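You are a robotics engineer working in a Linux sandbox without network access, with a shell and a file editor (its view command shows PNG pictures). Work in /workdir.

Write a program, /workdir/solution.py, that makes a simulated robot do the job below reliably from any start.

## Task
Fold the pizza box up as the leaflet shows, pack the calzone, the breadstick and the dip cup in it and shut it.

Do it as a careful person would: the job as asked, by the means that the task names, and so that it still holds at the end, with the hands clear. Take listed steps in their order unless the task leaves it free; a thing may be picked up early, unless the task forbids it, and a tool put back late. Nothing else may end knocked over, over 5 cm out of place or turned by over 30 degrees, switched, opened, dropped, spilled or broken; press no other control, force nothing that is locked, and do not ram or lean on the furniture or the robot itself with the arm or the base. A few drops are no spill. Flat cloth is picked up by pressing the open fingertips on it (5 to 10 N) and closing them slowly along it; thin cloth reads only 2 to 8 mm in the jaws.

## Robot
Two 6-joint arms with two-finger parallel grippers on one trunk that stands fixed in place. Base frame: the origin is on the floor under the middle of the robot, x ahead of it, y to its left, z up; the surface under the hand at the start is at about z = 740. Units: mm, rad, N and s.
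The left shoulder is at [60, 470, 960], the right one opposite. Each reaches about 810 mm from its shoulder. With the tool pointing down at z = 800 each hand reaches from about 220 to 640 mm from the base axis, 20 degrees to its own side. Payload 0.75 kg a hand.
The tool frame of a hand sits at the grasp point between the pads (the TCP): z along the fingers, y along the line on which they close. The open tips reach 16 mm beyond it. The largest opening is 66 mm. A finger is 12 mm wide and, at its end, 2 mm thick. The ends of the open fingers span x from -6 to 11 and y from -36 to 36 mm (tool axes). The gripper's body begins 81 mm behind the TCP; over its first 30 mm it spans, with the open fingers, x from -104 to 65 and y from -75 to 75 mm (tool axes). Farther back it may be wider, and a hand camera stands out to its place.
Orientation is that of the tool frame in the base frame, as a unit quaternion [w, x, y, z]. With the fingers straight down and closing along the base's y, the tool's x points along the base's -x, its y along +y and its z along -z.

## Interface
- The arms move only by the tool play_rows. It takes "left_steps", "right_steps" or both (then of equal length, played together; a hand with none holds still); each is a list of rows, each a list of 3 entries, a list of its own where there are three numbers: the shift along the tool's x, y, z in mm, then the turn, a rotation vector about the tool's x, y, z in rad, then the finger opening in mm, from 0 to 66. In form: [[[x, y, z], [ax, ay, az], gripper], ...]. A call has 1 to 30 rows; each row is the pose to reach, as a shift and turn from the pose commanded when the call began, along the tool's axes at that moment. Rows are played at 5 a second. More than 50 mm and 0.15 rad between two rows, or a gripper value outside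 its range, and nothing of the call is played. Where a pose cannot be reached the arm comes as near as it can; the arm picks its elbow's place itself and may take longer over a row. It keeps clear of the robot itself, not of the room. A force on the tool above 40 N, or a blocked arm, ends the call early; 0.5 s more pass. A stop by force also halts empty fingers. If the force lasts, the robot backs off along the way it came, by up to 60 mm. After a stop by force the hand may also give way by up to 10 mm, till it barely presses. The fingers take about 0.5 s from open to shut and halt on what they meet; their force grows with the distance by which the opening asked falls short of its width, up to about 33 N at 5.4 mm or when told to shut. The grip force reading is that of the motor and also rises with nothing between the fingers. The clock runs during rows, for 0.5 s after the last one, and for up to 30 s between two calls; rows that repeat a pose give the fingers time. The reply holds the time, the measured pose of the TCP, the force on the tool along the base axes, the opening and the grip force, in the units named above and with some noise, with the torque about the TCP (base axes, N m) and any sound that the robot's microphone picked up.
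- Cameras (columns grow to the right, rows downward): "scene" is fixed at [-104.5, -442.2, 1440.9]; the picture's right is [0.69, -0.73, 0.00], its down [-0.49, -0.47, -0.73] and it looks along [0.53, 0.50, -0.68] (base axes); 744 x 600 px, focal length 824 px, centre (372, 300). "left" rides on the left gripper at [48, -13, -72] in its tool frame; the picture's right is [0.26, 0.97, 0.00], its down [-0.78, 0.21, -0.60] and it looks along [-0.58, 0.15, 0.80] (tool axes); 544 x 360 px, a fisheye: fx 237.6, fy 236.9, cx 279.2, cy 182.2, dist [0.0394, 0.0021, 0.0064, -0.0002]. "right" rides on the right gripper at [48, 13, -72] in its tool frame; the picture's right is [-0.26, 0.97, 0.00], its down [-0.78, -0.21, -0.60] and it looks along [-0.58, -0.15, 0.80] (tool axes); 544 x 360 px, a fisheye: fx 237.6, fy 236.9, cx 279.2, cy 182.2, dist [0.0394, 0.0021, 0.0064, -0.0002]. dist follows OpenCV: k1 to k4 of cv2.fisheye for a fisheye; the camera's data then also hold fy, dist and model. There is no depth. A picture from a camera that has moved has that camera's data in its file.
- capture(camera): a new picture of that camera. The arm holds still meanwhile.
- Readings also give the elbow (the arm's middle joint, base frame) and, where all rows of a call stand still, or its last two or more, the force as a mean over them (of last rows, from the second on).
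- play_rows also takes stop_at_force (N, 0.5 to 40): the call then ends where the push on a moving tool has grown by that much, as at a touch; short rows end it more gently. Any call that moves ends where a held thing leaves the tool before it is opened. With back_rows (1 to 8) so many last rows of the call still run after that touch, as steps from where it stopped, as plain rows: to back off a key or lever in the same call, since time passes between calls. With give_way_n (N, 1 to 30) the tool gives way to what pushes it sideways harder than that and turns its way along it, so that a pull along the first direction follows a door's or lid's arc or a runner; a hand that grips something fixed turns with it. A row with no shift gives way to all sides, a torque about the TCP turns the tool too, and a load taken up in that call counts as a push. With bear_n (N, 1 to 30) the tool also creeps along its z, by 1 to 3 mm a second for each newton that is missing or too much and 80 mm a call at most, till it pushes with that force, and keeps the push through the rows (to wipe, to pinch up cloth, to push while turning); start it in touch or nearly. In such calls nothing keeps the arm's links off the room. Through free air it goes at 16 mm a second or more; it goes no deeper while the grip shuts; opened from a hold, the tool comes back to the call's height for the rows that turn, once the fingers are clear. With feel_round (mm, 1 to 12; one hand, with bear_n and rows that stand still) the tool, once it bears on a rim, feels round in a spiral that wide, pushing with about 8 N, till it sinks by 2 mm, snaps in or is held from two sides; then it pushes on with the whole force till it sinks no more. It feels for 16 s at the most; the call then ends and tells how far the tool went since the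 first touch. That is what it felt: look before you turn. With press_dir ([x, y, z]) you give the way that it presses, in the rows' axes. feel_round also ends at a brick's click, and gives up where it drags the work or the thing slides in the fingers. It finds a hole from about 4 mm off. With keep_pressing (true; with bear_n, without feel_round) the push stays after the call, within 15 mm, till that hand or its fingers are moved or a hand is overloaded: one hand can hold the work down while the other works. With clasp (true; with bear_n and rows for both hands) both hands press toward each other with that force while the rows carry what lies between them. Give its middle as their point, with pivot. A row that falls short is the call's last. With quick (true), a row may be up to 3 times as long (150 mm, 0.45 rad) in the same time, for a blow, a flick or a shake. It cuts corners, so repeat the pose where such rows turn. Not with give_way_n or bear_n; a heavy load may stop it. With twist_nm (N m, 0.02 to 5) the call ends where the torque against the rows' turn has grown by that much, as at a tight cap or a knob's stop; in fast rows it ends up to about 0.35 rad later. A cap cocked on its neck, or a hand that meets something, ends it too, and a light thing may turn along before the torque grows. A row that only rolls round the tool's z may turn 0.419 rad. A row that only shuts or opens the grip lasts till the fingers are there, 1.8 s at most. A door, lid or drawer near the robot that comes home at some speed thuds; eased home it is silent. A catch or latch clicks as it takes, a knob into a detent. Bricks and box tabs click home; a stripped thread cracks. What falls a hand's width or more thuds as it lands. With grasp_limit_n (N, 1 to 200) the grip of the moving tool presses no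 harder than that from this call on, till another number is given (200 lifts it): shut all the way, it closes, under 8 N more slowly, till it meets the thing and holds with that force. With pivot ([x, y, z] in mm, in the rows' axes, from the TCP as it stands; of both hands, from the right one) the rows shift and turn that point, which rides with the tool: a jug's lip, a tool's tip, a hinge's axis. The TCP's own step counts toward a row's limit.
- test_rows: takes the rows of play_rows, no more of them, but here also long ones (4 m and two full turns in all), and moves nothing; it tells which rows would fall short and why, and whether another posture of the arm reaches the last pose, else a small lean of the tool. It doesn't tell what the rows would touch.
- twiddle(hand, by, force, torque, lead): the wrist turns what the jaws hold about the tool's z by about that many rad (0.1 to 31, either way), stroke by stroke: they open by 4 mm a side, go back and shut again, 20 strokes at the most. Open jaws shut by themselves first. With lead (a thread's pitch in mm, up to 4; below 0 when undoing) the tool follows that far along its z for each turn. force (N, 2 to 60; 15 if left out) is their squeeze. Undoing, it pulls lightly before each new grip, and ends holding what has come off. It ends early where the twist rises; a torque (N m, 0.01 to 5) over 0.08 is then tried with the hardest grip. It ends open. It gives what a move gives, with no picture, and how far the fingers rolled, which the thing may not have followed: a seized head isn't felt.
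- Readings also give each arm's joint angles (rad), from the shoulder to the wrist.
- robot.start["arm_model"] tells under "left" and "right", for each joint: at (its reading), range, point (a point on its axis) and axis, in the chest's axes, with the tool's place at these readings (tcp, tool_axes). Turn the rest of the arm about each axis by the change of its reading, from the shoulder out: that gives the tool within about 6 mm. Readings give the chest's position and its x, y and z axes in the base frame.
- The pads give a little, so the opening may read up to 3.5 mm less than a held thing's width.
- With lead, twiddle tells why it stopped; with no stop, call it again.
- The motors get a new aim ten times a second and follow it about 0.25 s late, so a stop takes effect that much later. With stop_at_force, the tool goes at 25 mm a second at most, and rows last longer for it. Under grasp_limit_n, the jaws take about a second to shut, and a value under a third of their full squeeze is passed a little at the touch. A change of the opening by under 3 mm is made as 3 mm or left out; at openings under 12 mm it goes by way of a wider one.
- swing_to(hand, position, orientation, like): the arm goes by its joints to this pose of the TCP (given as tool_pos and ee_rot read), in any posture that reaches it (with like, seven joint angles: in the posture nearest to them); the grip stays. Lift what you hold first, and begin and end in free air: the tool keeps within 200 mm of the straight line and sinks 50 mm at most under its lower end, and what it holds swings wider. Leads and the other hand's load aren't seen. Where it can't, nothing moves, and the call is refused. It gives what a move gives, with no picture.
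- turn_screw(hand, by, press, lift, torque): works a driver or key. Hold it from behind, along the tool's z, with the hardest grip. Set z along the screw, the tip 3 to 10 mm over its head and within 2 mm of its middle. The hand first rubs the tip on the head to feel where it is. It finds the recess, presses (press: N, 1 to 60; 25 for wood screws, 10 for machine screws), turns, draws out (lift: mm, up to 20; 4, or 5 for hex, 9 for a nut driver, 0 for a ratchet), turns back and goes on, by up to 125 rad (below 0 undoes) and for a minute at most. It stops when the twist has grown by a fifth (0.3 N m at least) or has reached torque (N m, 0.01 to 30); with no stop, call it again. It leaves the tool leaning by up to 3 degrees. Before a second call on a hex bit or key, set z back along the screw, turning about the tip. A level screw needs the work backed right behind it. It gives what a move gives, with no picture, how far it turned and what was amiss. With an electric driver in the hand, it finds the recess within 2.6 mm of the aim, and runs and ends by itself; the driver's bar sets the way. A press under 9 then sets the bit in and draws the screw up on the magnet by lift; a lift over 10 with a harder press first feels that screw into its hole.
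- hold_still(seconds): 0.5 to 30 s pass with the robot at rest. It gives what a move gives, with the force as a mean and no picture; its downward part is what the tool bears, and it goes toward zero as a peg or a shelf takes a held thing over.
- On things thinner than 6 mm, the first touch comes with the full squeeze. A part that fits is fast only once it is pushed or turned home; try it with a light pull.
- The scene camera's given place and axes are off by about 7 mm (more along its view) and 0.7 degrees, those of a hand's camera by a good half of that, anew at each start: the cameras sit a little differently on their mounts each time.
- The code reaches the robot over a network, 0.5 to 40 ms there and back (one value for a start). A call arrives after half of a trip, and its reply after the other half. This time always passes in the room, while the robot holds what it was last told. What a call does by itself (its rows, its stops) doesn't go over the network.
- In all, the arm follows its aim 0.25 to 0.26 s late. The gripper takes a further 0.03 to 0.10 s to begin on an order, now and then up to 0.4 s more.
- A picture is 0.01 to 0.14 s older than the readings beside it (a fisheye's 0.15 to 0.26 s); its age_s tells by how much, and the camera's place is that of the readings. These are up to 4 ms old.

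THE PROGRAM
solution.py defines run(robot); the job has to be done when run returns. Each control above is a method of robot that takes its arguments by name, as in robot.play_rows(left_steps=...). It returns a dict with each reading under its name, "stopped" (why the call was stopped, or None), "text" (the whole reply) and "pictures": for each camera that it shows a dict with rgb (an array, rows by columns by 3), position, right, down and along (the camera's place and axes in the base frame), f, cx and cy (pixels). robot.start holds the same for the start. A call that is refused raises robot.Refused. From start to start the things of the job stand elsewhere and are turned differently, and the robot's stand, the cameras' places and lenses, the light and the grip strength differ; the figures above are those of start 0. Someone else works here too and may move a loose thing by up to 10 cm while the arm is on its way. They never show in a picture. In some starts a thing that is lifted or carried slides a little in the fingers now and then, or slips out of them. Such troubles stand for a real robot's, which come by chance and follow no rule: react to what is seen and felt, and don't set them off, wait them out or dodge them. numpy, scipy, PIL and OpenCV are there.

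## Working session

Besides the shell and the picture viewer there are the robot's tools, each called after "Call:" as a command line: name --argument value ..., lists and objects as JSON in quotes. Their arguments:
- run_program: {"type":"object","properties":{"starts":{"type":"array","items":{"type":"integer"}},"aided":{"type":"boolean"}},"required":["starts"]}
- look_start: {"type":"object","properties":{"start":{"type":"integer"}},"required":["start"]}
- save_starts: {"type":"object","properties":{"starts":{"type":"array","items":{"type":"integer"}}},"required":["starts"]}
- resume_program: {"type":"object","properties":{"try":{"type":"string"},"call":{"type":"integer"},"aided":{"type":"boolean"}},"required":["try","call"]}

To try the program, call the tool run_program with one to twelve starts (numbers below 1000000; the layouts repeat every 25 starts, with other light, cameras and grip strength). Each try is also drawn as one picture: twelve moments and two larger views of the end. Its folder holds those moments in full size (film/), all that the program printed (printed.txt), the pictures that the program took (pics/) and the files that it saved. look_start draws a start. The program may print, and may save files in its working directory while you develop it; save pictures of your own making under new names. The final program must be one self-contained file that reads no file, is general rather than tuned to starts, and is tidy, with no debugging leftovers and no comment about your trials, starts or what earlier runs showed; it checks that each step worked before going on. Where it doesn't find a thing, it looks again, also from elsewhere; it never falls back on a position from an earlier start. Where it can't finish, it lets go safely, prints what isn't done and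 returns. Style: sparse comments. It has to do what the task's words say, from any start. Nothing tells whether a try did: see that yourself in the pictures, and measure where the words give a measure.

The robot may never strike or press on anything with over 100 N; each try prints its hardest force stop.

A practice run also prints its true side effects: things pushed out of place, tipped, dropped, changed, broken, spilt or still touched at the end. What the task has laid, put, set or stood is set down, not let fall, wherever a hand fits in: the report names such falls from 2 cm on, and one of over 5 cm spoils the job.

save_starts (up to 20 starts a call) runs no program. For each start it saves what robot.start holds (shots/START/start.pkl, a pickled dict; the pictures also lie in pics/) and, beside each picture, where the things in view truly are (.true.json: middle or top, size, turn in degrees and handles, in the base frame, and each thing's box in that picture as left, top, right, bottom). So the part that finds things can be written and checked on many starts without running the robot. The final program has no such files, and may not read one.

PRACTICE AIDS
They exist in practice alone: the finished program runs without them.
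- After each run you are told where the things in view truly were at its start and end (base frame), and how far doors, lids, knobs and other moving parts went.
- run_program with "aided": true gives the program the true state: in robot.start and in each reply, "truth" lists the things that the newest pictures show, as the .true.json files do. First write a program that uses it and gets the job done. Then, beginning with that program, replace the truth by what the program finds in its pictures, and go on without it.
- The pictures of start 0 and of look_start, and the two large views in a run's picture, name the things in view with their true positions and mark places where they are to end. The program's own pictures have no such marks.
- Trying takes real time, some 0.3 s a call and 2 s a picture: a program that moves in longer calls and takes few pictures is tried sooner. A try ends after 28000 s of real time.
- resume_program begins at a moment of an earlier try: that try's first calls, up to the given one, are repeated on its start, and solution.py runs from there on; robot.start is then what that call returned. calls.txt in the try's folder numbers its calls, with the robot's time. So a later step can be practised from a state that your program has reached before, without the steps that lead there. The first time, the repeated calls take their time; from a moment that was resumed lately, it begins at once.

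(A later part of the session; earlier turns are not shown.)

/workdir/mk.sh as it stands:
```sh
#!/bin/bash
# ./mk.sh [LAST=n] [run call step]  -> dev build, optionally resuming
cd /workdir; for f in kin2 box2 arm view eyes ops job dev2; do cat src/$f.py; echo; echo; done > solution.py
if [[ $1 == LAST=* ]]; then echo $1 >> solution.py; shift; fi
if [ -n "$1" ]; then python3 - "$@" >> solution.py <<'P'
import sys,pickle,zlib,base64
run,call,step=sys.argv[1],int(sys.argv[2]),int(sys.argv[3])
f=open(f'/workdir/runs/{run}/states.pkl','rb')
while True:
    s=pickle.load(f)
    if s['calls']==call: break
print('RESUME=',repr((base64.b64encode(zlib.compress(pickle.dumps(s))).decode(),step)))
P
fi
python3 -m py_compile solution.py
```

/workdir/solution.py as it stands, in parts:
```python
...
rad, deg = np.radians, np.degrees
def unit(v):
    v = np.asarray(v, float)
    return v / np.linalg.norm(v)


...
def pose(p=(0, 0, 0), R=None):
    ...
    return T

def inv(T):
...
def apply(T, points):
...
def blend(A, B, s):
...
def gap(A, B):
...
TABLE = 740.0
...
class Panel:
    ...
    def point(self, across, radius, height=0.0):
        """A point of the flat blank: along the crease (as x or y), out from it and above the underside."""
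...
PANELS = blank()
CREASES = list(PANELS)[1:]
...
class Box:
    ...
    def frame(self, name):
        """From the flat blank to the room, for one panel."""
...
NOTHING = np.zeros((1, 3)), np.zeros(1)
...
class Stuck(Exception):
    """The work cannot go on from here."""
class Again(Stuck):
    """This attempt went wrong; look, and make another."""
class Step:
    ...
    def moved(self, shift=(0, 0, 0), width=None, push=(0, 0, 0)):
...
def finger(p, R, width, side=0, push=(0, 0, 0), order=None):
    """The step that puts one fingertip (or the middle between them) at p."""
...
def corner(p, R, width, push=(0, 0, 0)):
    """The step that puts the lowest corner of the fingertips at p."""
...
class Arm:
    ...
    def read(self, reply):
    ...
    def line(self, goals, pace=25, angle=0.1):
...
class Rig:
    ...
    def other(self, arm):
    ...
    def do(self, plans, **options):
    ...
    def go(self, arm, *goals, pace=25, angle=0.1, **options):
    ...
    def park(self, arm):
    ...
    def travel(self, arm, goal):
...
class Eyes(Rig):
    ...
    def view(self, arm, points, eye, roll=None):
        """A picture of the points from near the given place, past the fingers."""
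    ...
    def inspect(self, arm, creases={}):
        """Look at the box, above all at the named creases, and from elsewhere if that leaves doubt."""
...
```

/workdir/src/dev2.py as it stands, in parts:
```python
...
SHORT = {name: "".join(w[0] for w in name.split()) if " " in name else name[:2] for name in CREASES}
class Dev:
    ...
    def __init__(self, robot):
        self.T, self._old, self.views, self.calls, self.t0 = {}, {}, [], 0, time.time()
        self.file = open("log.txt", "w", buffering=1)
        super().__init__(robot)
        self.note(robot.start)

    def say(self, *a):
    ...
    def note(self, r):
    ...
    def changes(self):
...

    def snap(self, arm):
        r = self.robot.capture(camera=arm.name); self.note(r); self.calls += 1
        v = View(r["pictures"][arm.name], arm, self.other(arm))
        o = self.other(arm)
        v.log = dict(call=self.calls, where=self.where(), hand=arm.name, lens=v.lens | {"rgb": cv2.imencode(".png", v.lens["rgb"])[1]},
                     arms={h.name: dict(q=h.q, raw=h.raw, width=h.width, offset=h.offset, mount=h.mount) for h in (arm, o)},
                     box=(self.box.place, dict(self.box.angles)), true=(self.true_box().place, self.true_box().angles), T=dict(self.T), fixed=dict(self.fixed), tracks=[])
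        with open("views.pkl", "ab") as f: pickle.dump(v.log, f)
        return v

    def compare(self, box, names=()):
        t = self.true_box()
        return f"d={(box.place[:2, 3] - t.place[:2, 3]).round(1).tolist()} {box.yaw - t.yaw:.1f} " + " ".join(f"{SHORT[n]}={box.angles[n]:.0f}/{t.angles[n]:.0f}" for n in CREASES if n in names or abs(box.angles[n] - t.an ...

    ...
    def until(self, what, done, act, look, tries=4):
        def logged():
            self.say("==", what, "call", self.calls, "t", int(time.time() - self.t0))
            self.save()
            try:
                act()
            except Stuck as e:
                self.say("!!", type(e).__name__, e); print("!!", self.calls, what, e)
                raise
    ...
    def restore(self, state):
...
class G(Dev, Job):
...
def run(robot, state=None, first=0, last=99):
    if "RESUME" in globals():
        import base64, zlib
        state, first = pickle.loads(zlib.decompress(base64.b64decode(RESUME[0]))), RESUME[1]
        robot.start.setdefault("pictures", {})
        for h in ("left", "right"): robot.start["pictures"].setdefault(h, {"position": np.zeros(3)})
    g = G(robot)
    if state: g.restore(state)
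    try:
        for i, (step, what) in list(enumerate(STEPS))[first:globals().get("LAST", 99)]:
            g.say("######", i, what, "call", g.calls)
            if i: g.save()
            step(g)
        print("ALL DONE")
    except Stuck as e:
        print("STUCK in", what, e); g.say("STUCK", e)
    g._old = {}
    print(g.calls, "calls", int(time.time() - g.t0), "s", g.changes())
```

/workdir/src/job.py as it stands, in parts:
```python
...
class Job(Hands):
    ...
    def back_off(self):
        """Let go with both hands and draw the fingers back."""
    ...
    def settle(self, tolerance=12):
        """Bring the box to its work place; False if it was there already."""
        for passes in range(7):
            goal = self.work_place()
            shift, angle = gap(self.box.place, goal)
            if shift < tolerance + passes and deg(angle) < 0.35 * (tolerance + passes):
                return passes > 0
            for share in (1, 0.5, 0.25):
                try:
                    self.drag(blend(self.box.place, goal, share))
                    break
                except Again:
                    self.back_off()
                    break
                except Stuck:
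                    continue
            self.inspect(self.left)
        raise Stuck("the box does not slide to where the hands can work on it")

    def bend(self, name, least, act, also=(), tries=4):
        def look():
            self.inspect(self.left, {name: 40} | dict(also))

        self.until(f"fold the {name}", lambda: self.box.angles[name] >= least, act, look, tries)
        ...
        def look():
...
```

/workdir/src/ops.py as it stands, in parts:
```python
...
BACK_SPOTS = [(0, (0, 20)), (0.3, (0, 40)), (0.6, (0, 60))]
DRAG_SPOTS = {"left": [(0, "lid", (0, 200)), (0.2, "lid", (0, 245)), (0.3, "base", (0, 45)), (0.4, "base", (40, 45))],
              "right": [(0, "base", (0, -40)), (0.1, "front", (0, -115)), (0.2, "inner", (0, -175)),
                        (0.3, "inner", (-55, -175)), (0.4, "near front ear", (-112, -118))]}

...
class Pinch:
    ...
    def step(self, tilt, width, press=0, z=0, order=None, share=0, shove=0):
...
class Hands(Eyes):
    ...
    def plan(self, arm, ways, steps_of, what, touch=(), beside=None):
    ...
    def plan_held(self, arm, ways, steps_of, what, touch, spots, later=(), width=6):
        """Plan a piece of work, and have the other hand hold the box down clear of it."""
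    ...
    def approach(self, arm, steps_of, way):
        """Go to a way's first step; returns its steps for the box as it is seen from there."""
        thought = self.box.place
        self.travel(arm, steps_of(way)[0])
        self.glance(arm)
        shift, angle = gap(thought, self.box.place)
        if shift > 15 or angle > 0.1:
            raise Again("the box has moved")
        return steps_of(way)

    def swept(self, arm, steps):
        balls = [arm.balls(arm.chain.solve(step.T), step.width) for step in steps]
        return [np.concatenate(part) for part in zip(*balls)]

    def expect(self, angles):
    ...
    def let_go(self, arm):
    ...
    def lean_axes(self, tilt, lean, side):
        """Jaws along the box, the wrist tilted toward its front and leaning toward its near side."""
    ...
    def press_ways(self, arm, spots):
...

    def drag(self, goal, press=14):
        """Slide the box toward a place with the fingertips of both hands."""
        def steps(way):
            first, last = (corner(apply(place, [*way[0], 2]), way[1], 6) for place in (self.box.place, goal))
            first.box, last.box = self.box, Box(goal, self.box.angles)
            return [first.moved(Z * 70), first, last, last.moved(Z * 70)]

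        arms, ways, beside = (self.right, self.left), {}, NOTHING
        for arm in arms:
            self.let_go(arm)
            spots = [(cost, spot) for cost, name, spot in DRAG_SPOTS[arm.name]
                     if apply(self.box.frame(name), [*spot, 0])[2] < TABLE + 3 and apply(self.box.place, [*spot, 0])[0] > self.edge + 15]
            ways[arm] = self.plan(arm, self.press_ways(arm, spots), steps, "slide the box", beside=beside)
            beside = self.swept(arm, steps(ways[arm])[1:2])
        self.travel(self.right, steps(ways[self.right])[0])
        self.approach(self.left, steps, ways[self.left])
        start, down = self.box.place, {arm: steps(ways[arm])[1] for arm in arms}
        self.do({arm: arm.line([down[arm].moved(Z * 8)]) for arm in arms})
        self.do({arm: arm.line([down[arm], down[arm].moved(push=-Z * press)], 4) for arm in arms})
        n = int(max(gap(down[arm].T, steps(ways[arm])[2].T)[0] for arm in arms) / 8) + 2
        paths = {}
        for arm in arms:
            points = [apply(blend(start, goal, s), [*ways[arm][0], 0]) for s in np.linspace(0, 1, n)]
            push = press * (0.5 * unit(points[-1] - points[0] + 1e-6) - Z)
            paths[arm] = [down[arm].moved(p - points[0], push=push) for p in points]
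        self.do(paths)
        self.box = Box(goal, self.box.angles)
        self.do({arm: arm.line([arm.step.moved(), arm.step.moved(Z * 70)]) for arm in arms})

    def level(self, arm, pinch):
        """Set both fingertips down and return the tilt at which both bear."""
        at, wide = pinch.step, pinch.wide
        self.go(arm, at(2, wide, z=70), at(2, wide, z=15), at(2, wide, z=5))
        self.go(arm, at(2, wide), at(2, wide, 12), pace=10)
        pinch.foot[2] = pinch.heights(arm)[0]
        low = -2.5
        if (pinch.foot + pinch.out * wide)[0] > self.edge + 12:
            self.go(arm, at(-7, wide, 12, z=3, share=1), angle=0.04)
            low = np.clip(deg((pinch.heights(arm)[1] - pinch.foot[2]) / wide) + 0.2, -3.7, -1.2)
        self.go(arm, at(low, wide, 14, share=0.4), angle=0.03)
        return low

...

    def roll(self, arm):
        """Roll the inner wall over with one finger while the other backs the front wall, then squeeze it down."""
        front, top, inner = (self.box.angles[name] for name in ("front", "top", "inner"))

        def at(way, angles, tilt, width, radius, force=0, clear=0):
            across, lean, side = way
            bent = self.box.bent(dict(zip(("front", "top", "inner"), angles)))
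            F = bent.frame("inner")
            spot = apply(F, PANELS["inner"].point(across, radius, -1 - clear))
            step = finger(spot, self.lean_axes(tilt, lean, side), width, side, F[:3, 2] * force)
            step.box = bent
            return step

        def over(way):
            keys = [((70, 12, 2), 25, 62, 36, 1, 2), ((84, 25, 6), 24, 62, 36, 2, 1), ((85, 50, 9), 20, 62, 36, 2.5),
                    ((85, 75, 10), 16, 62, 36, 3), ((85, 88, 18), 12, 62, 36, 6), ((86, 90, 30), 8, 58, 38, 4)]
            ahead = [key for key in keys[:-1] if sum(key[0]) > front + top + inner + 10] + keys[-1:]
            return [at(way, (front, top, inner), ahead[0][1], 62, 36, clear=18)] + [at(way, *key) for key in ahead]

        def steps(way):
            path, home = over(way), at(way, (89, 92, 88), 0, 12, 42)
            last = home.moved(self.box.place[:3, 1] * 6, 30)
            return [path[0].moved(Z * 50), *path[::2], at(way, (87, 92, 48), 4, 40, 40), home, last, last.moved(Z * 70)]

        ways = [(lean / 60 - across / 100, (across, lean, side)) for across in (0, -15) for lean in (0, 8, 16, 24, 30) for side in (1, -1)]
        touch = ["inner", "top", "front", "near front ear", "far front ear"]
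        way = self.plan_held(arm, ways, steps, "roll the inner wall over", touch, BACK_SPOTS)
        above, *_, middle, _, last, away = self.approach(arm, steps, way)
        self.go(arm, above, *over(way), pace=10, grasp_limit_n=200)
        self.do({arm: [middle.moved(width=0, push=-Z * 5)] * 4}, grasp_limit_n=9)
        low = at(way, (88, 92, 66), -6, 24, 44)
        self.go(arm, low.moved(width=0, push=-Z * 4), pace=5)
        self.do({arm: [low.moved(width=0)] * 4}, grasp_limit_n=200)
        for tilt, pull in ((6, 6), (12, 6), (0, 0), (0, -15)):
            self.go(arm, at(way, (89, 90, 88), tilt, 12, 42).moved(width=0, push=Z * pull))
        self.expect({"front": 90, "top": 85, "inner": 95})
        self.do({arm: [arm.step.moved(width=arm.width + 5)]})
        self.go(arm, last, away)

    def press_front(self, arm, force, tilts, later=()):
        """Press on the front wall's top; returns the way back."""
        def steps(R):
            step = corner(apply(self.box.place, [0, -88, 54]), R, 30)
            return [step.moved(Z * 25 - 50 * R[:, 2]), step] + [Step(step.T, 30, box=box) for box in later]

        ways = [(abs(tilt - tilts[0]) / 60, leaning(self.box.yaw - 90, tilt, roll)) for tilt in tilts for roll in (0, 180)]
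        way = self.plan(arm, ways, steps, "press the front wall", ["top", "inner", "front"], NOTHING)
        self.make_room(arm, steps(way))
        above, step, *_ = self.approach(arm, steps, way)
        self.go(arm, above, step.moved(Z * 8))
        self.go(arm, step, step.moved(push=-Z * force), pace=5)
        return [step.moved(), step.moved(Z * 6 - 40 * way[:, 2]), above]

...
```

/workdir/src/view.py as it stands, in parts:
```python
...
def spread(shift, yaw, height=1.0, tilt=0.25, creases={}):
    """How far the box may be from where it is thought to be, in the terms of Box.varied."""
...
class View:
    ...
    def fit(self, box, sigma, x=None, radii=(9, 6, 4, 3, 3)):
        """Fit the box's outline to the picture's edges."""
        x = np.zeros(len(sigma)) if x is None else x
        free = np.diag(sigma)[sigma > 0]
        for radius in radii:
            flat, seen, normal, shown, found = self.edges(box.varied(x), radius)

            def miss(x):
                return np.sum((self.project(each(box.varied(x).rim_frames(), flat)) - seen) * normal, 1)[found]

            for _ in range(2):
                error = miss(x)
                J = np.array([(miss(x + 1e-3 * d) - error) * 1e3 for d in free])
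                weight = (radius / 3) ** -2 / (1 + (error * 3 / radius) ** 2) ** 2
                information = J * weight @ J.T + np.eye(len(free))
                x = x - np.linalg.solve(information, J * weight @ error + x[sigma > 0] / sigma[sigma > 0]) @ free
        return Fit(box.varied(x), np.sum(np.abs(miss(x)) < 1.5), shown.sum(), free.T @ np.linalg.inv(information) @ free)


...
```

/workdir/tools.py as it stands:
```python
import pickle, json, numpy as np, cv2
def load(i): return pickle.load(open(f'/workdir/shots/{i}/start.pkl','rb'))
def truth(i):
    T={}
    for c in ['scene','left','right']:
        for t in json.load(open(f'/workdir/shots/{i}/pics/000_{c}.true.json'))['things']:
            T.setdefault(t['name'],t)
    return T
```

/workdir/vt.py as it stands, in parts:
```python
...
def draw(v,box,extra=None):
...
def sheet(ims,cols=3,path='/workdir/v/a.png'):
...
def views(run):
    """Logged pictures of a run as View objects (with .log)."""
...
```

View /workdir/runs/071_start0/film.png

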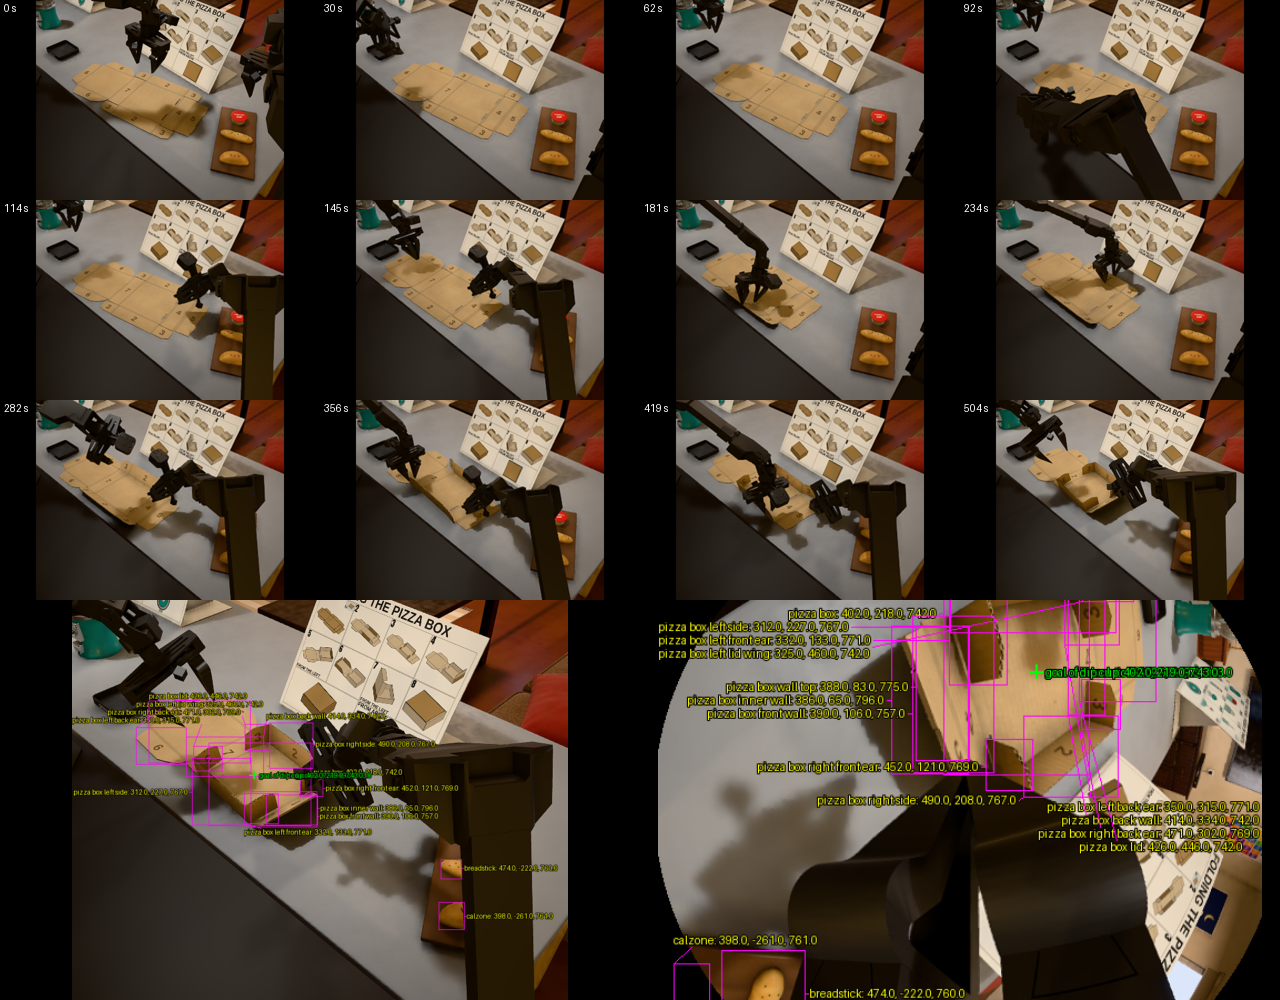

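```bash
cd /workdir
python3 - <<'E'
import re
p='/workdir/src/ops.py'; s=open(p).read()
old=s[s.index('    def drag(self, goal, press=14):'):s.index('    def level(self, arm, pinch):')]
new='''    def drag(self, goal, arms, press=14):
        """Slide the box toward a place with the fingertips; it takes both hands to turn it."""
        def steps(way):
            first, last = (corner(apply(place, [*way[0], 2]), way[1], 6) for place in (self.box.place, goal))
            first.box, last.box = self.box, Box(goal, self.box.angles)
            return [first.moved(Z * 70), first, last, last.moved(Z * 70)]

        ways, beside = {}, NOTHING
        for arm in (self.right, self.left):
            self.let_go(arm)
        for arm in arms:
            spots = [(cost, spot) for cost, name, spot in DRAG_SPOTS[arm.name if len(arms) == 2 else "alone"]
                     if apply(self.box.frame(name), [*spot, 0])[2] < TABLE + 3 and apply(self.box.place, [*spot, 0])[0] > self.edge + 15]
            ways[arm] = self.plan(arm, self.press_ways(arm, spots), steps, "slide the box", beside=beside)
            beside = self.swept(arm, steps(ways[arm])[1:2])
        if len(arms) == 2:
            self.travel(arms[0], steps(ways[arms[0]])[0])
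        else:
            self.park(self.other(arms[0]))
        self.approach(arms[-1], steps, ways[arms[-1]])
        start, down = self.box.place, {arm: steps(ways[arm])[1] for arm in arms}
        self.do({arm: arm.line([down[arm].moved(Z * 8)]) for arm in arms})
        self.do({arm: arm.line([down[arm], down[arm].moved(push=-Z * press)], 4) for arm in arms})
        n = int(max(gap(down[arm].T, steps(ways[arm])[2].T)[0] for arm in arms) / 8) + 2
        paths = {}
        for arm in arms:
            points = [apply(blend(start, goal, s), [*ways[arm][0], 0]) for s in np.linspace(0, 1, n)]
            push = press * (0.7 * unit(points[-1] - points[0] + 1e-6) - Z)
            paths[arm] = [down[arm].moved(p - points[0], push=push) for p in points]
        self.do(paths)
        self.box = Box(goal, self.box.angles)
        self.do({arm: arm.line([arm.step.moved(), arm.step.moved(Z * 70)]) for arm in arms})

'''
s=s.replace(old,new)
s=s.replace('''(0.3, "inner", (-55, -175)), (0.4, "near front ear", (-112, -118))]}''','''(0.3, "inner", (-55, -175)), (0.4, "near front ear", (-112, -118))],
              "alone": [(0, "base", (0, 45)), (0.2, "base", (0, 20)), (0.4, "lid", (0, 170))]}''')
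open(p,'w').write(s)
p='/workdir/src/job.py'; s=open(p).read()
old=s[s.index('            for share in (1, 0.5, 0.25):'):s.index('            self.inspect(self.left)\n        raise Stuck("the box does not slide')]
new='''            both, straight = (self.right, self.left), pose(goal[:3, 3], self.box.place[:3, :3])
            moves = [(blend(self.box.place, goal, share), both) for share in (1, 0.5, 0.25)]
            moves.insert(1 if shift > tolerance else 3, (straight, both[1:]))
            for move in moves:
                try:
                    self.drag(*move)
                    break
                except Again:
                    self.back_off()
                    break
                except Stuck:
                    continue
'''
s=s.replace(old,new)
open(p,'w').write(s)
p='/workdir/src/dev2.py'; s=open(p).read()
s=s.replace('''    g = G(robot)
''','''    g = G(robot)
    import cProfile; prof = cProfile.Profile()
    if "PROFILE" in globals(): prof.enable()
''').replace('''    g._old = {}
''','''    g._old = {}
    if "PROFILE" in globals(): prof.disable(); prof.dump_stats("prof.out")
''')
open(p,'w').write(s)
E
./mk.sh 071_start0 200 4; echo PROFILE=1 >> solution.py
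```

```text
(no output)
```

Call:
resume_program --try "runs/071_start0" --call 200 --aided true

```text
start 0: the program ran to its end; ended at 727 s after 84 calls; force stops 0; side effects: none; picture: runs/072_start0/film.png
truly, at the start (base frame, mm): pizza box middle [416.0, 110.0, 741.0], turned 11.0 degrees; calzone middle [398.0, -261.0, 761.0], turned -55.0 degrees; pizza box inside top [416.0, 111.0, 743.0], turned 11.0 degrees; breadstick middle [474.0, -222.0, 760.0], turned -68.0 degrees; dip cup middle [545.0, -185.0, 762.0], turned -52.0 degrees; pizza box left side middle [306.0, 88.0, 741.0], turned to 0.0 degrees (shut 90.0, open 0.0); pizza box left front ear middle [329.0, -27.0, 741.0], turned to -0.0 degrees (shut 90.0, open 0.0); pizza box front wall middle [439.0, -5.0, 741.0], turned to -0.0 degrees (shut 90.0, open 0.0); pizza box wall top middle [445.0, -34.0, 741.0], turned to -0.0 degrees (shut 90.0, open 0.0); serving board middle [474.0, -222.0, 745.0], turned -62.0 degrees; pizza box left back ear middle [284.0, 202.0, 741.0], turned to 0.0 degrees (shut 90.0, open 0.0); pizza box inner wall middle [450.0, -62.0, 741.0], turned to 0.0 degrees (shut 90.0, open 0.0); pizza box back wall middle [394.0, 225.0, 741.0], turned to -0.0 degrees (shut 90.0, open 0.0); pizza box right side middle [526.0, 132.0, 741.0], turned to 0.0 degrees (shut 90.0, open 0.0); pizza box right front ear middle [549.0, 16.0, 741.0], turned to -0.0 degrees (shut 90.0, open 0.0); pizza box right back ear middle [503.0, 246.0, 741.0], turned to 0.0 degrees (shut 90.0, open 0.0)
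truly, at the end (base frame, mm): pizza box middle [388.0, 96.0, 742.0], turned 0.0 degrees; calzone middle [398.0, -261.0, 761.0], turned -55.0 degrees; pizza box inside top [388.0, 98.0, 743.0], turned 0.0 degrees; breadstick middle [474.0, -222.0, 760.0], turned -68.0 degrees; dip cup middle [545.0, -185.0, 762.0], turned -52.0 degrees; pizza box inner wall middle [387.0, -44.0, 803.0], turned to 29.4 degrees (shut 90.0, open 0.0); pizza box right front ear middle [447.0, 5.0, 769.0], turned to 84.2 degrees (shut 90.0, open 0.0); pizza box wall top middle [387.0, -38.0, 776.0], turned to 11.8 degrees (shut 90.0, open 0.0); pizza box lid flap middle [389.0, 433.0, 742.0], turned to 0.3 degrees (shut 90.0, open 0.0); pizza box right side middle [476.0, 96.0, 767.0], turned to 86.4 degrees (shut 90.0, open 0.0); pizza box front wall middle [387.0, -16.0, 757.0], turned to 38.3 degrees (shut 90.0, open 0.0); pizza box left lid wing middle [287.0, 329.0, 742.0], turned to 0.1 degrees (shut 90.0, open 0.0); pizza box lid middle [389.0, 325.0, 741.0], turned to 0.0 degrees (shut 90.0, open 0.0); pizza box left front ear middle [326.0, 3.0, 771.0], turned to 79.6 degrees (shut 90.0, open 0.0); pizza box right back ear middle [448.0, 187.0, 769.0], turned to 83.6 degrees (shut 90.0, open 0.0); pizza box left side middle [298.0, 96.0, 767.0], turned to 82.0 degrees (shut 90.0, open 0.0)
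truly, parts that move: pizza box left side turns from 90 (shut) to 0 (open) degrees: 0 at the start, 0 to 144.9 on the way, 82 at the end; pizza box left front ear turns from 90 (shut) to 0 (open) degrees: -0 at the start, -19.8 to 147 on the way, 79.6 at the end; pizza box front wall turns from 90 (shut) to 0 (open) degrees: -0 at the start, -7.4 to 90.8 on the way, 38.3 at the end; pizza box wall top turns from 90 (shut) to 0 (open) degrees: -0 at the start, -15.2 to 58.7 on the way, 11.8 at the end; pizza box left back ear turns from 90 (shut) to 0 (open) degrees: 0 at the start, -20 to 140.1 on the way, 83.1 at the end; pizza box inner wall turns from 90 (shut) to 0 (open) degrees: 0 at the start, 0 to 61.6 on the way, 29.4 at the end; pizza box back wall turns from 90 (shut) to 0 (open) degrees: -0 at the start, -2.1 to 1.7 on the way, -0 at the end; pizza box right side turns from 90 (shut) to 0 (open) degrees: 0 at the start, 0 to 151.4 on the way, 86.4 at the end
!! 248 lock the inner wall the right arm cannot reach [442.   8. 960.]
!! 284 lock the inner wall the right arm cannot reach [442.  10. 937.]
STUCK in the inner wall the right arm cannot reach [442.  10. 937.]
284 calls 187 s @=388,96,0 fr=38 to=12 in=29 ns=82 nfe=80 nbe=83 fs=86 ffe=84 fbe=84 cal=[398,-261,761,-55,0] bre=[474,-222,760,-68,0] dip=[545,-185,762,-52,0] ser=[474,-222,745,-62,0]
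```

```bash
cd /workdir; d=$(ls -d runs/* | tail -1); cut -c1-170 $d/log.txt | grep -v " cal "; python3 -c "
import pstats; pstats.Stats('$d/prof.out').sort_stats('cumtime').print_stats(45)" | cut -c1-130 | tail -50
```

```text
###### 4 the inner wall call 200
== drag to [395. 100.] call 200
!! Stuck the right arm finds no way to slide the box
== drag to [395. 100.] call 200
204 glance:833 l 39/42 d=[-2.2, 3.1] 0.7 fr=42/37 to=5/10 nbe=88/84 fbe=89/84
  205 drag:1020 L e[0,-1,0] F[-5,1,4] w6.5/0 @=402,218,-6 fr=37 to=10 in=2 ns=82 nfe=84 nbe=84 fs=86 ffe=84 fbe=84 cal=[398,-261,761,-55,0] bre=[474,-222,760,-68,0] dip=[
  206 drag:1021 L e[1,-1,1] F[-2,2,22] w6.5/0 @=402,217,-6
  207 drag:1028 L e[-2,-4,1] F[-4,10,18] w6.5/0 @=394,94,-6 fr=34 nbe=83
  208 drag:1030 L e[0,0,-1] F[0,-1,-5] w6.5/0 @=395,94,-6
210 inspect:850 l 80/93 d=[-2.2, 3.7] -0.1 fr=40/34 to=5/10 nbe=88/83 fbe=88/84
== drag to [385. 100.] call 210
214 glance:833 l 65/65 d=[-2.7, 2.2] 0.4 fr=40/34 to=5/10 nbe=87/83 fbe=88/84
  215 drag:1020 R e[-1,0,0] F[0,0,3] w5.9/0 L e[0,0,0] F[-6,1,4] w6.2/0 
  216 drag:1021 R e[-1,-1,-1] F[-5,-7,18] w5.7/0 L e[1,0,1] F[-4,1,21] w6.2/0 
  217 drag:1028 R e[-8,3,-1] F[-2,-15,18] w6.2/0 L e[3,3,1] F[14,2,15] w5.9/0 @=383,101,-3
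  218 drag:1030 R e[1,-1,0] F[1,2,-6] w5.9/0 L e[0,0,-1] F[7,0,-6] w6.2/0 
221 inspect:850 l 99/120 d=[-0.9, 3.9] 0.0 fr=40/34 to=5/10 nbe=88/83 fbe=88/84
== roll the inner wall over call 221 t 50
224 glance:833 l 28/35 d=[1.0, 1.3] 0.3 fr=38/34 to=5/10 nbe=88/83 fbe=88/84
  225 hold:996 L e[1,0,0] F[-4,3,5] w5.9/0 
  226 hold:997 L e[1,0,-1] F[-4,2,22] w3.8/0 @=384,101,-3
228 glance:833 r 75/87 d=[-0.2, 2.5] 0.5 fr=38/34 to=5/10 nbe=87/83 fbe=88/84
  229 roll:1223 R e[0,-1,4] F[-6,-8,10] w57.8/0 fr=75 to=59 in=62 ns=90 nfe=91 fs=90 ffe=92
  230 roll:1224 R e[-1,-8,-10] F[-8,-14,2] w41.3/1 fr=70 to=40 in=31 ns=82 nfe=86 fs=87 ffe=87
  231 roll:1226 R e[3,-9,-10] F[2,2,2] w23.5/3 fr=87 to=26 in=24 nfe=89 ffe=89
  232 roll:1227 R e[4,-11,-2] F[6,7,8] w10.3/30 @=385,102,-3 fr=91 to=1 in=30 nfe=93 ffe=99
  233 roll:1229 R e[6,-4,6] F[6,7,-3] w3.8/10 @=386,103,-3 fr=84 to=-11 in=23 nfe=88 ffe=89
  234 roll:1229 R e[7,-5,7] F[4,2,0] w3.8/10 fr=82 to=-15
  235 roll:1229 R e[7,-4,6] F[-8,-16,8] w2.7/6 @=386,104,-3 fr=88 to=-9 in=22 ns=81 nfe=89
  236 roll:1229 R e[7,-5,5] F[4,2,24] w3.2/8 fr=86 to=-8 in=27
  237 roll:1231 R e[7,-4,5] F[6,8,0] w7.6/2 fr=84 to=-1 in=22 nfe=88
  238 roll:1232 R e[2,-3,-1] F[1,0,-5] w29.7/0 fr=72 to=10 in=27 nfe=86 fs=86 ffe=88
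240 inspect:850 r 109/125 d=[-4.2, 1.1] 0.3 fr=78/47 to=142/10 in=138/27 ns=88/81 nfe=89/84 nbe=88/83 ffe=89/84
  241 let_go:972 L e[0,0,-1] F[7,-2,-6] w5.9/0 @=387,103,-3 fr=47 in=29 nfe=84 ffe=84
== lock the inner wall call 241 t 96
243 glance:833 r 37/64 d=[-4.9, 2.0] 0.4 fr=77/47 to=141/12 in=138/29 ns=85/81 nfe=89/84 nbe=88/83 ffe=89/84
245 inspect:850 r 80/112 d=[-4.9, 2.7] 0.4 fr=78/47 to=142/12 in=139/29 ns=88/81 nfe=89/84 nbe=88/83 ffe=89/84
245 inspect:850 r 81/112 d=[-4.9, 2.8] 0.4 fr=78/47 to=142/12 in=139/29 ns=88/81 nfe=89/84 nbe=88/83 ffe=89/84
248 inspect:850 r 74/86 d=[-2.9, 3.2] 0.6 fr=79/47 to=141/12 in=138/29 nfe=89/84 nbe=88/83 ffe=89/84
!! Stuck the right arm cannot reach [442.   8. 960.]
  249 back_off:1407 L e[0,0,0] F[7,-2,-4] w15.9/0 to=12
  250 back_off:1410 L e[0,0,-1] F[6,-2,-6] w15.9/0 
  251 back_off:1410 L e[0,0,0] F[0,0,-6] w15.9/0 
== drag to [385. 100.] call 251
255 glance:833 l 62/64 d=[-2.6, 2.4] 0.3 fr=79/47 to=141/12 in=138/29 nfe=89/84 nbe=88/83 ffe=89/84
  256 drag:1020 R e[-3,0,-1] F[-1,0,2] w5.4/0 L e[1,0,-1] F[-6,1,4] w6.2/0 
  257 drag:1021 R e[-3,-1,-1] F[0,-1,17] w5.4/0 L e[2,0,1] F[-3,2,22] w6.2/0 
  258 drag:1028 R e[1,-4,-1] F[0,12,12] w5.7/1 L e[0,-2,1] F[12,4,13] w6.2/0 @=389,97,0 fr=46
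  259 drag:1030 R e[-1,0,-1] F[1,1,-5] w5.4/0 L e[0,-1,-1] F[5,-1,-6] w6.2/0 @=389,96,0
262 inspect:850 l 98/119 d=[-0.5, 5.7] 0.8 fr=79/46 to=141/12 in=138/29 nfe=89/84 nbe=88/83 ffe=89/84 fbe=88/84
266 inspect:850 r 98/127 d=[-5.8, 6.7] 0.5 fr=75/46 to=151/12 in=141/29 nfe=89/84 nbe=88/83 ffe=89/84 fbe=88/84
266 inspect:850 r 98/126 d=[-5.8, 7.2] 0.6 fr=74/46 to=151/12 in=142/29 nfe=89/84 nbe=88/83 ffe=89/84 fbe=88/84
269 inspect:850 r 54/89 d=[-1.3, 4.2] 0.9 fr=51/46 to=140/12 in=138/29 nfe=89/84 nbe=88/83 ffe=89/84 fbe=88/84
269 inspect:850 r 56/64 d=[-2.1, 3.6] 0.6 fr=93/46 to=130/12 in=131/29 nfe=89/84 nbe=88/83 ffe=89/84 fbe=88/84
== lock the inner wall call 269 t 158
272 glance:833 r 66/75 d=[-2.6, 1.8] 0.6 fr=93/46 to=130/12 in=131/29 nfe=89/84 nbe=88/83 ffe=89/84 fbe=88/84
  273 press_front:1244 R e[-1,0,0] F[0,0,3] w29.7/0 
  274 press_front:1245 R e[-8,-15,-37] F[4,3,4] w29.4/0 @=388,96,0 fr=40 ns=82 nfe=80
  275 logged:1685 R e[0,-2,-5] F[-1,-1,-5] w29.7/0 fr=38
277 inspect:850 r 103/128 d=[-4.2, 2.7] -0.3 fr=64/38 to=159/12 in=159/29 nfe=89/80 nbe=88/83 ffe=89/84 fbe=88/84
== lock the inner wall call 277 t 170
279 glance:833 r 53/88 d=[-3.9, 1.9] 0.1 fr=64/38 to=159/12 in=159/29 nfe=89/80 nbe=88/83 ffe=89/84 fbe=88/84
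281 inspect:850 r 122/158 d=[-3.4, 3.6] -0.1 fr=64/38 to=159/12 in=159/29 nfe=89/80 nbe=88/83 fbe=88/84
281 inspect:850 r 122/158 d=[-3.4, 3.6] -0.1 fr=64/38 to=159/12 in=159/29 nfe=89/80 nbe=88/83 fbe=88/84
284 inspect:850 r 71/81 d=[-2.0, 2.8] 0.1 fr=64/38 to=159/12 in=159/29 nfe=89/80 nbe=88/83 ffe=89/84 fbe=88/84
!! Stuck the right arm cannot reach [442.  10. 937.]
STUCK the right arm cannot reach [442.  10. 937.]
   List reduced from 503 to 45 due to restriction <45>

   ncalls  tottime  percall  cumtime  percall filename:lineno(function)
        1    0.000    0.000  187.060  187.060 solution.py:1491(inner_wall)
      812  175.617    0.216  175.617    0.216 {built-in method select.select}
       56    0.004    0.000  163.444    2.919 solution.py:1636(play)
       56    0.012    0.000  163.423    2.918 solution.py:441(play)
        2    0.000    0.000  134.479   67.240 solution.py:1680(until)
        2    0.000    0.000  134.479   67.240 solution.py:1412(until)
    23/22    0.001    0.000  105.584    4.799 solution.py:556(travel)
        4    0.000    0.000   81.444   20.361 solution.py:1681(logged)
        8    0.001    0.000   73.705    9.213 solution.py:953(approach)
        3    0.001    0.000   72.220   24.073 solution.py:1440(settle)
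        8    0.003    0.000   71.199    8.900 solution.py:839(inspect)
       11    0.079    0.007   63.666    5.788 solution.py:732(view)
       30    0.000    0.000   55.697    1.857 solution.py:464(do)
        4    0.000    0.000   55.542   13.885 solution.py:1691(drag)
        4    0.001    0.000   55.540   13.885 solution.py:999(drag)
        3    0.000    0.000   42.148   14.049 solution.py:1508(<lambda>)
        3    0.000    0.000   40.299   13.433 solution.py:1234(press_front)
        1    0.000    0.000   39.293   39.293 solution.py:1498(roll)
        1    0.000    0.000   39.293   39.293 solution.py:1195(roll)
        8    0.002    0.000   32.566    4.071 solution.py:830(glance)
        3    0.001    0.000   28.690    9.563 solution.py:1495(look)
       15    0.000    0.000   26.075    1.738 solution.py:468(go)
       19    0.002    0.000   13.409    0.706 solution.py:1642(snap)
        1    0.000    0.000   10.103   10.103 solution.py:943(plan_held)
        1    0.000    0.000   10.057   10.057 solution.py:988(hold)
       23    0.001    0.000    8.033    0.349 solution.py:1656(track)
       23    0.001    0.000    8.024    0.349 solution.py:824(track)
        2    0.000    0.000    6.661    3.331 solution.py:553(park)
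       15    0.309    0.021    6.446    0.430 solution.py:649(search)
    13248    0.233    0.000    5.626    0.000 solution.py:642(silhouette)
    16952    0.225    0.000    3.696    0.000 solution.py:203(rim_frames)
495142/257013    0.651    0.000    3.456    0.000 solution.py:206(frame)
   238129    0.759    0.000    2.805    0.000 solution.py:46(about)
        2    0.000    0.000    2.625    1.313 solution.py:1401(back_off)
       11    0.000    0.000    2.080    0.189 solution.py:970(let_go)
   307134    0.153    0.000    1.704    0.000 solution.py:18(turn)
       23    0.023    0.001    1.577    0.069 solution.py:686(fit)
   307134    1.501    0.000    1.501    0.000 {Rodrigues}
     3583    0.024    0.000    1.186    0.000 solution.py:693(miss)
    17126    0.680    0.000    0.947    0.000 solution.py:610(project)
   271754    0.319    0.000    0.862    0.000 solution.py:30(pose)
     1628    0.093    0.000    0.736    0.000 solution.py:478(clearance)
```

```bash
cd /workdir; sed -n '/def roll/,/def press_front\|def lock\|def lift_lid/p' src/ops_old.py | head -75; cut -c1-200 runs/060_start0/printed.txt | tail -32; ls runs/072_start0/pics | tail -30 | tr '\n' ' '
```

```text
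    def roll(self, arm, V=0):
        """Roll the inner wall over with one finger while the other backs the front wall, then squeeze it home."""
        box = self.box
        first = box.angles["front"]

        def at(way, front, top, inner, tilt, width, radius, force=0, clear=0):
            across, lean, side = way
            bent = box.bent({"front": front, "top": top, "inner": inner})
            F = bent.frame("inner")
            spot = apply(F, PANELS["inner"].point(across, radius, -1 - clear))
            step = finger(spot, self.front_axes(tilt, lean, side), width, side, F[:3, 2] * force)
            step.box = bent
            return step

        def path(way):
            return [at(way, first, 10, 2, 25, 62, 36, clear=18), at(way, 70, 12, 2, 25, 62, 36, 1, 2), at(way, 84, 25, 6, 24, 62, 36, 2, 1),
                    at(way, 85, 50, 9, 20, 62, 36, 2.5), at(way, 85, 75, 10, 16, 62, 36, 3), at(way, 85, 88, 18, 12, 62, 36, 6),
                    at(way, 86, 90, 30, 8, 58, 38, 4), at(way, 87, 92, 48, 4, 40, 40), at(way, 89, 92, 88, 0, 12, 42)]

        def steps(way):
            keys = path(way)
            last = keys[-1].moved(box.place[:3, 1] * 6, 30)
            return [keys[0].moved(Z * 50), keys[0], keys[3], keys[5], keys[7], keys[8], last, last.moved(Z * 70)]

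        ways = [(abs(lean) / 60 + abs(across) / 100, (across, lean, side)) for across in (0, -15) for lean in (0, 8, 16, 24, 30) for side in (1, -1)]
        way = self.plan_held(arm, ways, steps, "roll the inner wall over", ["inner", "top", "front", "near front ear", "far front ear"], BACK_SPOTS)
        keys = steps(way)
        self.travel(arm, keys[0])
        *over, middle, home = path(way)
        for part in ([[p] for p in over] if V else [over]):
            self.go(arm, *part, pace=10, grasp_limit_n=200); self.show(arm, "roll")
        self.play({arm: [middle.moved(width=0, push=-Z * 5)] * 4}, grasp_limit_n=9); self.show(arm, "meet")
        low = at(way, 88, 92, 66, -6, 24, 44)
        self.go(arm, low.moved(width=0, push=-Z * 4), pace=5); self.show(arm, "down")
        self.play({arm: [low.moved(width=0)] * 4}, grasp_limit_n=200); self.show(arm, "squeeze")
        for tilt, pull in ((0, 0), (6, 0), (6, 6), (12, 6), (0, 0), (0, -15)):
            self.go(arm, at(way, 89, 90, 88, tilt, 12, 42).moved(width=0, push=Z * pull)); self.show(arm, f"{tilt} {pull}")
        self.play({arm: [arm.step.moved(width=arm.width + 5)]})
        self.go(arm, keys[-2], keys[-1])
        self.look(arm.name); self.show(arm, f"rolled {way}")

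    def lift_lid(self, arm, V=0):
hold l e [ 0.  2. -1.] F [-2.  2. 21.] w 4.1 0 [386, 101, 741] -1  l=-0
roll r e [ 2. -4. -2.] F [ -8. -10.   6.] w 58.3 0 [387, 101, 741] -1  ls=90 iw=32 wt=88 lfe=89 fw=86 rfe=89 rs=90
meet r e [-3. -1. -4.] F [-6. -9.  3.] w 40.2 2 [387, 101, 741] -1  iw=43 wt=97 lfe=90 fw=88 rfe=90
down r e [-1. -4. -3.] F [1. 4. 8.] w 27.0 6 [387, 101, 741] -1  iw=62 fw=89
squeeze r e [ 6. -9. -2.] F [5. 6. 7.] w 9.2 33 [391, 104, 741] 0  iw=111 wt=69 fw=90
0 0 r e [ 5. -1.  2.] F [12. 17. -8.] w 8.1 32 [390, 103, 741] 0  iw=113 wt=67 rs=89
6 0 r e [ 5. -1.  2.] F [12. 16. -4.] w 8.9 33 [390, 103, 741] 0  iw=114 wt=66
6 6 r e [ 5. -1.  2.] F [  9.  13. -11.] w 9.2 33 [390, 103, 742] 0  
12 6 r e [4. 1. 3.] F [12. 16. -7.] w 12.4 33 [390, 103, 741] 0  wt=62
0 0 r e [ 2. -2.  1.] F [ -8. -14.   4.] w 8.1 32 [389, 102, 741] -1  iw=104 wt=76
0 -15 r e [ 2. -2.  1.] F [-2. -5. 19.] w 8.1 32 [389, 102, 741] -1  wt=77
rolled (0, 8, 1) r e [-0.  1. -2.] F [ 2.  2. -6.] w 30.2 0 [389, 102, 741] -1  iw=101 wt=78
265_left.json 265_left.png 269_right.json 269_right.png 282_right.json 282_right.png 285_right.json 285_right.png 287_right.json 287_right.png 290_right.json 290_right.png 298_left.json 298_left.png 305_left.json 305_left.png 310_right.json 310_right.png 313_right.json 313_right.png 316_right.json 316_right.png 322_right.json 322_right.png 324_right.json 324_right.png 326_right.json 326_right.png 329_right.json 329_right.png 
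```

```bash
cd /workdir; wc -l runs/072_start0/calls.txt; python3 - <<'E'
from vt import *
V=views("072_start0")
ims=[]
for v in V:
    if v.log['call'] in (210,221,228,240):
        c,creases,shift,yaw=v.log['tracks'][0]
        box=Box(v.box.place,v.true.angles)
        f=v.fit(box,spread(5,2))
        ims.append(draw(v,f.box,f"{c} {f.hits}/{f.shown}"))
sheet(ims,2)
E
```

```text
284 runs/072_start0/calls.txt
```

View /workdir/v/a.png

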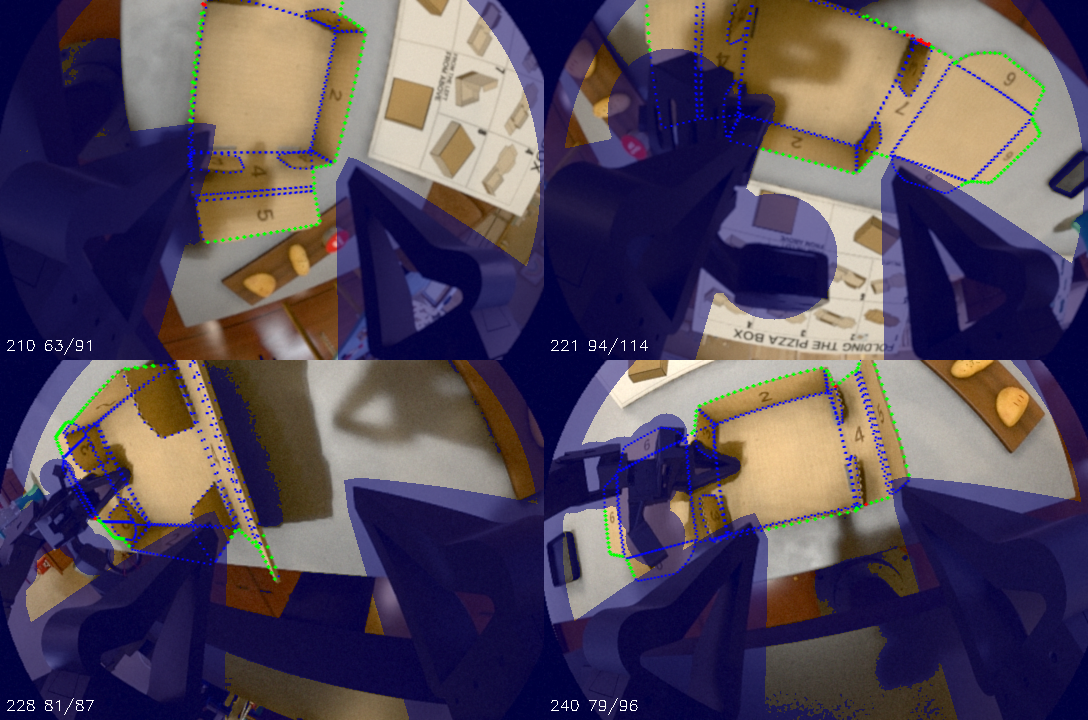

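```bash
cd /workdir; python3 - <<'E'
p='/workdir/src/ops.py'; s=open(p).read()
old=s[s.index('    def roll(self, arm):'):s.index('    def press_front(')]
new='''    def roll(self, arm):
        """Roll the inner wall over with one finger while the other backs the front wall, then squeeze it down."""
        front, top, inner = (self.box.angles[name] for name in ("front", "top", "inner"))

        def at(way, angles, tilt, width, radius, force=0, clear=0):
            across, lean, side = way
            bent = self.box.bent(dict(zip(("front", "top", "inner"), angles)))
            F = bent.frame("inner")
            spot = apply(F, PANELS["inner"].point(across, radius, -1 - clear))
            step = finger(spot, self.lean_axes(tilt, lean, side), width, side, F[:3, 2] * force)
            step.box = bent
            return step

        def backed(way, angles, radius, height, force):
            tip = at(way, (88, *angles), 0, 0, radius)
            _, y, z = apply(inv(self.box.place) @ tip.T, tip.point) - [0, -94.5, height]
            step = at(way, (88, *angles), deg(np.arctan2(z, y)), np.hypot(y, z), radius, force)
            step.push += 3 * self.box.place[:3, 1]
            return step

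        def over(way):
            upright = [at(way, (70, top + 2, inner), 30, 40, 36, 1, 2), at(way, (85, top + 15, inner + 4), 42, 56, 36, 2, 1)]
            keys = [((50, 9), 36, 42, 2.5), ((72, 10), 36, 40, 3), ((88, 18), 36, 38, 5), ((90, 30), 38, 34, 4)]
            ahead = [key for key in keys[:-1] if sum(key[0]) > top + inner + 25] + keys[-1:]
            return [at(way, (front, top, inner), 25, 20, 36, clear=18)] + upright + [backed(way, *key) for key in ahead]

        def steps(way):
            path, home = over(way), at(way, (89, 92, 88), 0, 12, 42)
            last = home.moved(self.box.place[:3, 1] * 6, 30)
            return [path[0].moved(Z * 50), *path, at(way, (88, 92, 48), 4, 36, 40), home, last, last.moved(Z * 70)]

        ways = [(lean / 60 - across / 100, (across, lean, side)) for across in (0, -15) for lean in (0, 8, 16, 24, 30) for side in (1, -1)]
        touch = ["inner", "top", "front", "near front ear", "far front ear"]
        way = self.plan_held(arm, ways, steps, "roll the inner wall over", touch, BACK_SPOTS)
        above, *path, middle, _, last, away = self.approach(arm, steps, way)
        self.go(arm, above, *path, pace=10, grasp_limit_n=200)
        self.do({arm: [middle.moved(width=0, push=-Z * 5)] * 4}, grasp_limit_n=9)
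        low = at(way, (88, 92, 66), -6, 24, 44)
        self.go(arm, low.moved(width=0, push=-Z * 4), pace=5)
        self.do({arm: [low.moved(width=0)] * 4}, grasp_limit_n=200)
        tilts = ((6, 6), (12, 6), (0, 0), (-6, -5), (-12, -10), (0, -10))
        self.go(arm, *[at(way, (89, 90, 88), tilt, 12, 42).moved(width=0, push=Z * pull) for tilt, pull in tilts], angle=0.06)
        if 6 < arm.width < 12:
            self.expect({"front": 90, "top": 85, "inner": 95})
        self.do({arm: [arm.step.moved(width=arm.width + 5)]})
        self.go(arm, last, away)

'''
s=s.replace(old,new)
s=s.replace('''            raise Again("the box has moved")
        return steps_of(way)
''','''            raise Again("the box has moved")
        steps = steps_of(way)
        if gap(arm.step.T, steps[0].T)[0] > 30:
            self.travel(arm, steps[0])
        return steps
''')
open(p,'w').write(s)
p='/workdir/src/dev2.py'; s=open(p).read()
s=s.replace('''    def snap(self, arm):
''','''    def go(self, arm, *goals, **k):
        if sys._getframe(1).f_code.co_name in globals().get("SPLIT", ()):
            for goal in goals: super().go(arm, goal, **k)
        else: super().go(arm, *goals, **k)

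    def snap(self, arm):
''')
s=s.replace('''        return f"d={(box.place[:2, 3] - t.place[:2, 3]).round(1).tolist()} {box.yaw - t.yaw:.1f} " + " ".join(f"{SHORT[n]}={box.angles[n]:.0f}/{t.angles[n]:.0f}" for n in CREASES if n in names or abs(box.angles[n] - t.angles[n]) > 4)''',
'''        return f"d={(box.place[:2, 3] - t.place[:2, 3]).round().astype(int).tolist()} {box.yaw - t.yaw:.0f} ".replace(", ", ",") + " ".join(f"{SHORT[n]}={box.angles[n]:.0f}/{t.angles[n]:.0f}" for n in CREASES if n in names or abs(box.angles[n] - t.angles[n]) > 7)''')
s=s.replace('''        self.note(robot.start)
''','''        self.note(robot.start); self.changes()
''')
s=s.replace('''    if state: g.restore(state)
''','''    if state: g.restore(state); g.changes()
''')
s=s.replace('''globals().get("LAST", 99)]:''','''globals().get("LAST", 99)]:''')
s=s.replace('''        def logged():
''','''        def logged():
            if self.calls > globals().get("MAXCALL", 9999): raise SystemExit
''').replace('''    except Stuck as e:
        print("STUCK in"''','''    except (Stuck, SystemExit) as e:
        print("STUCK in"''')
open(p,'w').write(s)
p='/workdir/src/view.py'; s=open(p).read()
s=s.replace("np.abs(miss(x)) < 1.5","np.abs(miss(x)) < 2")
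open(p,'w').write(s)
p='/workdir/src/job.py'; s=open(p).read()
s=s.replace('''        def look():
            self.inspect(self.right, {"front": 20, "top": 40, "inner": 40})
''','''        def look():
            self.inspect(self.right, {"front": 20, "top": 25, "inner": 25})
''')
open(p,'w').write(s)
E
cat > lg.sh <<'E'
#!/bin/bash
# ./lg.sh [run] : compact log
cd /workdir; d=${1:-$(ls -d runs/* | tail -1 | xargs basename)}; cut -c1-${W:-170} runs/$d/log.txt | grep -v " cal " | sed -E 's/([a-z_]+):[0-9]+/\1/'
E
chmod +x lg.sh; ./mk.sh 072_start0 221 4; echo 'SPLIT=["roll"]; MAXCALL=275' >> solution.py
```

```text
(no output)
```

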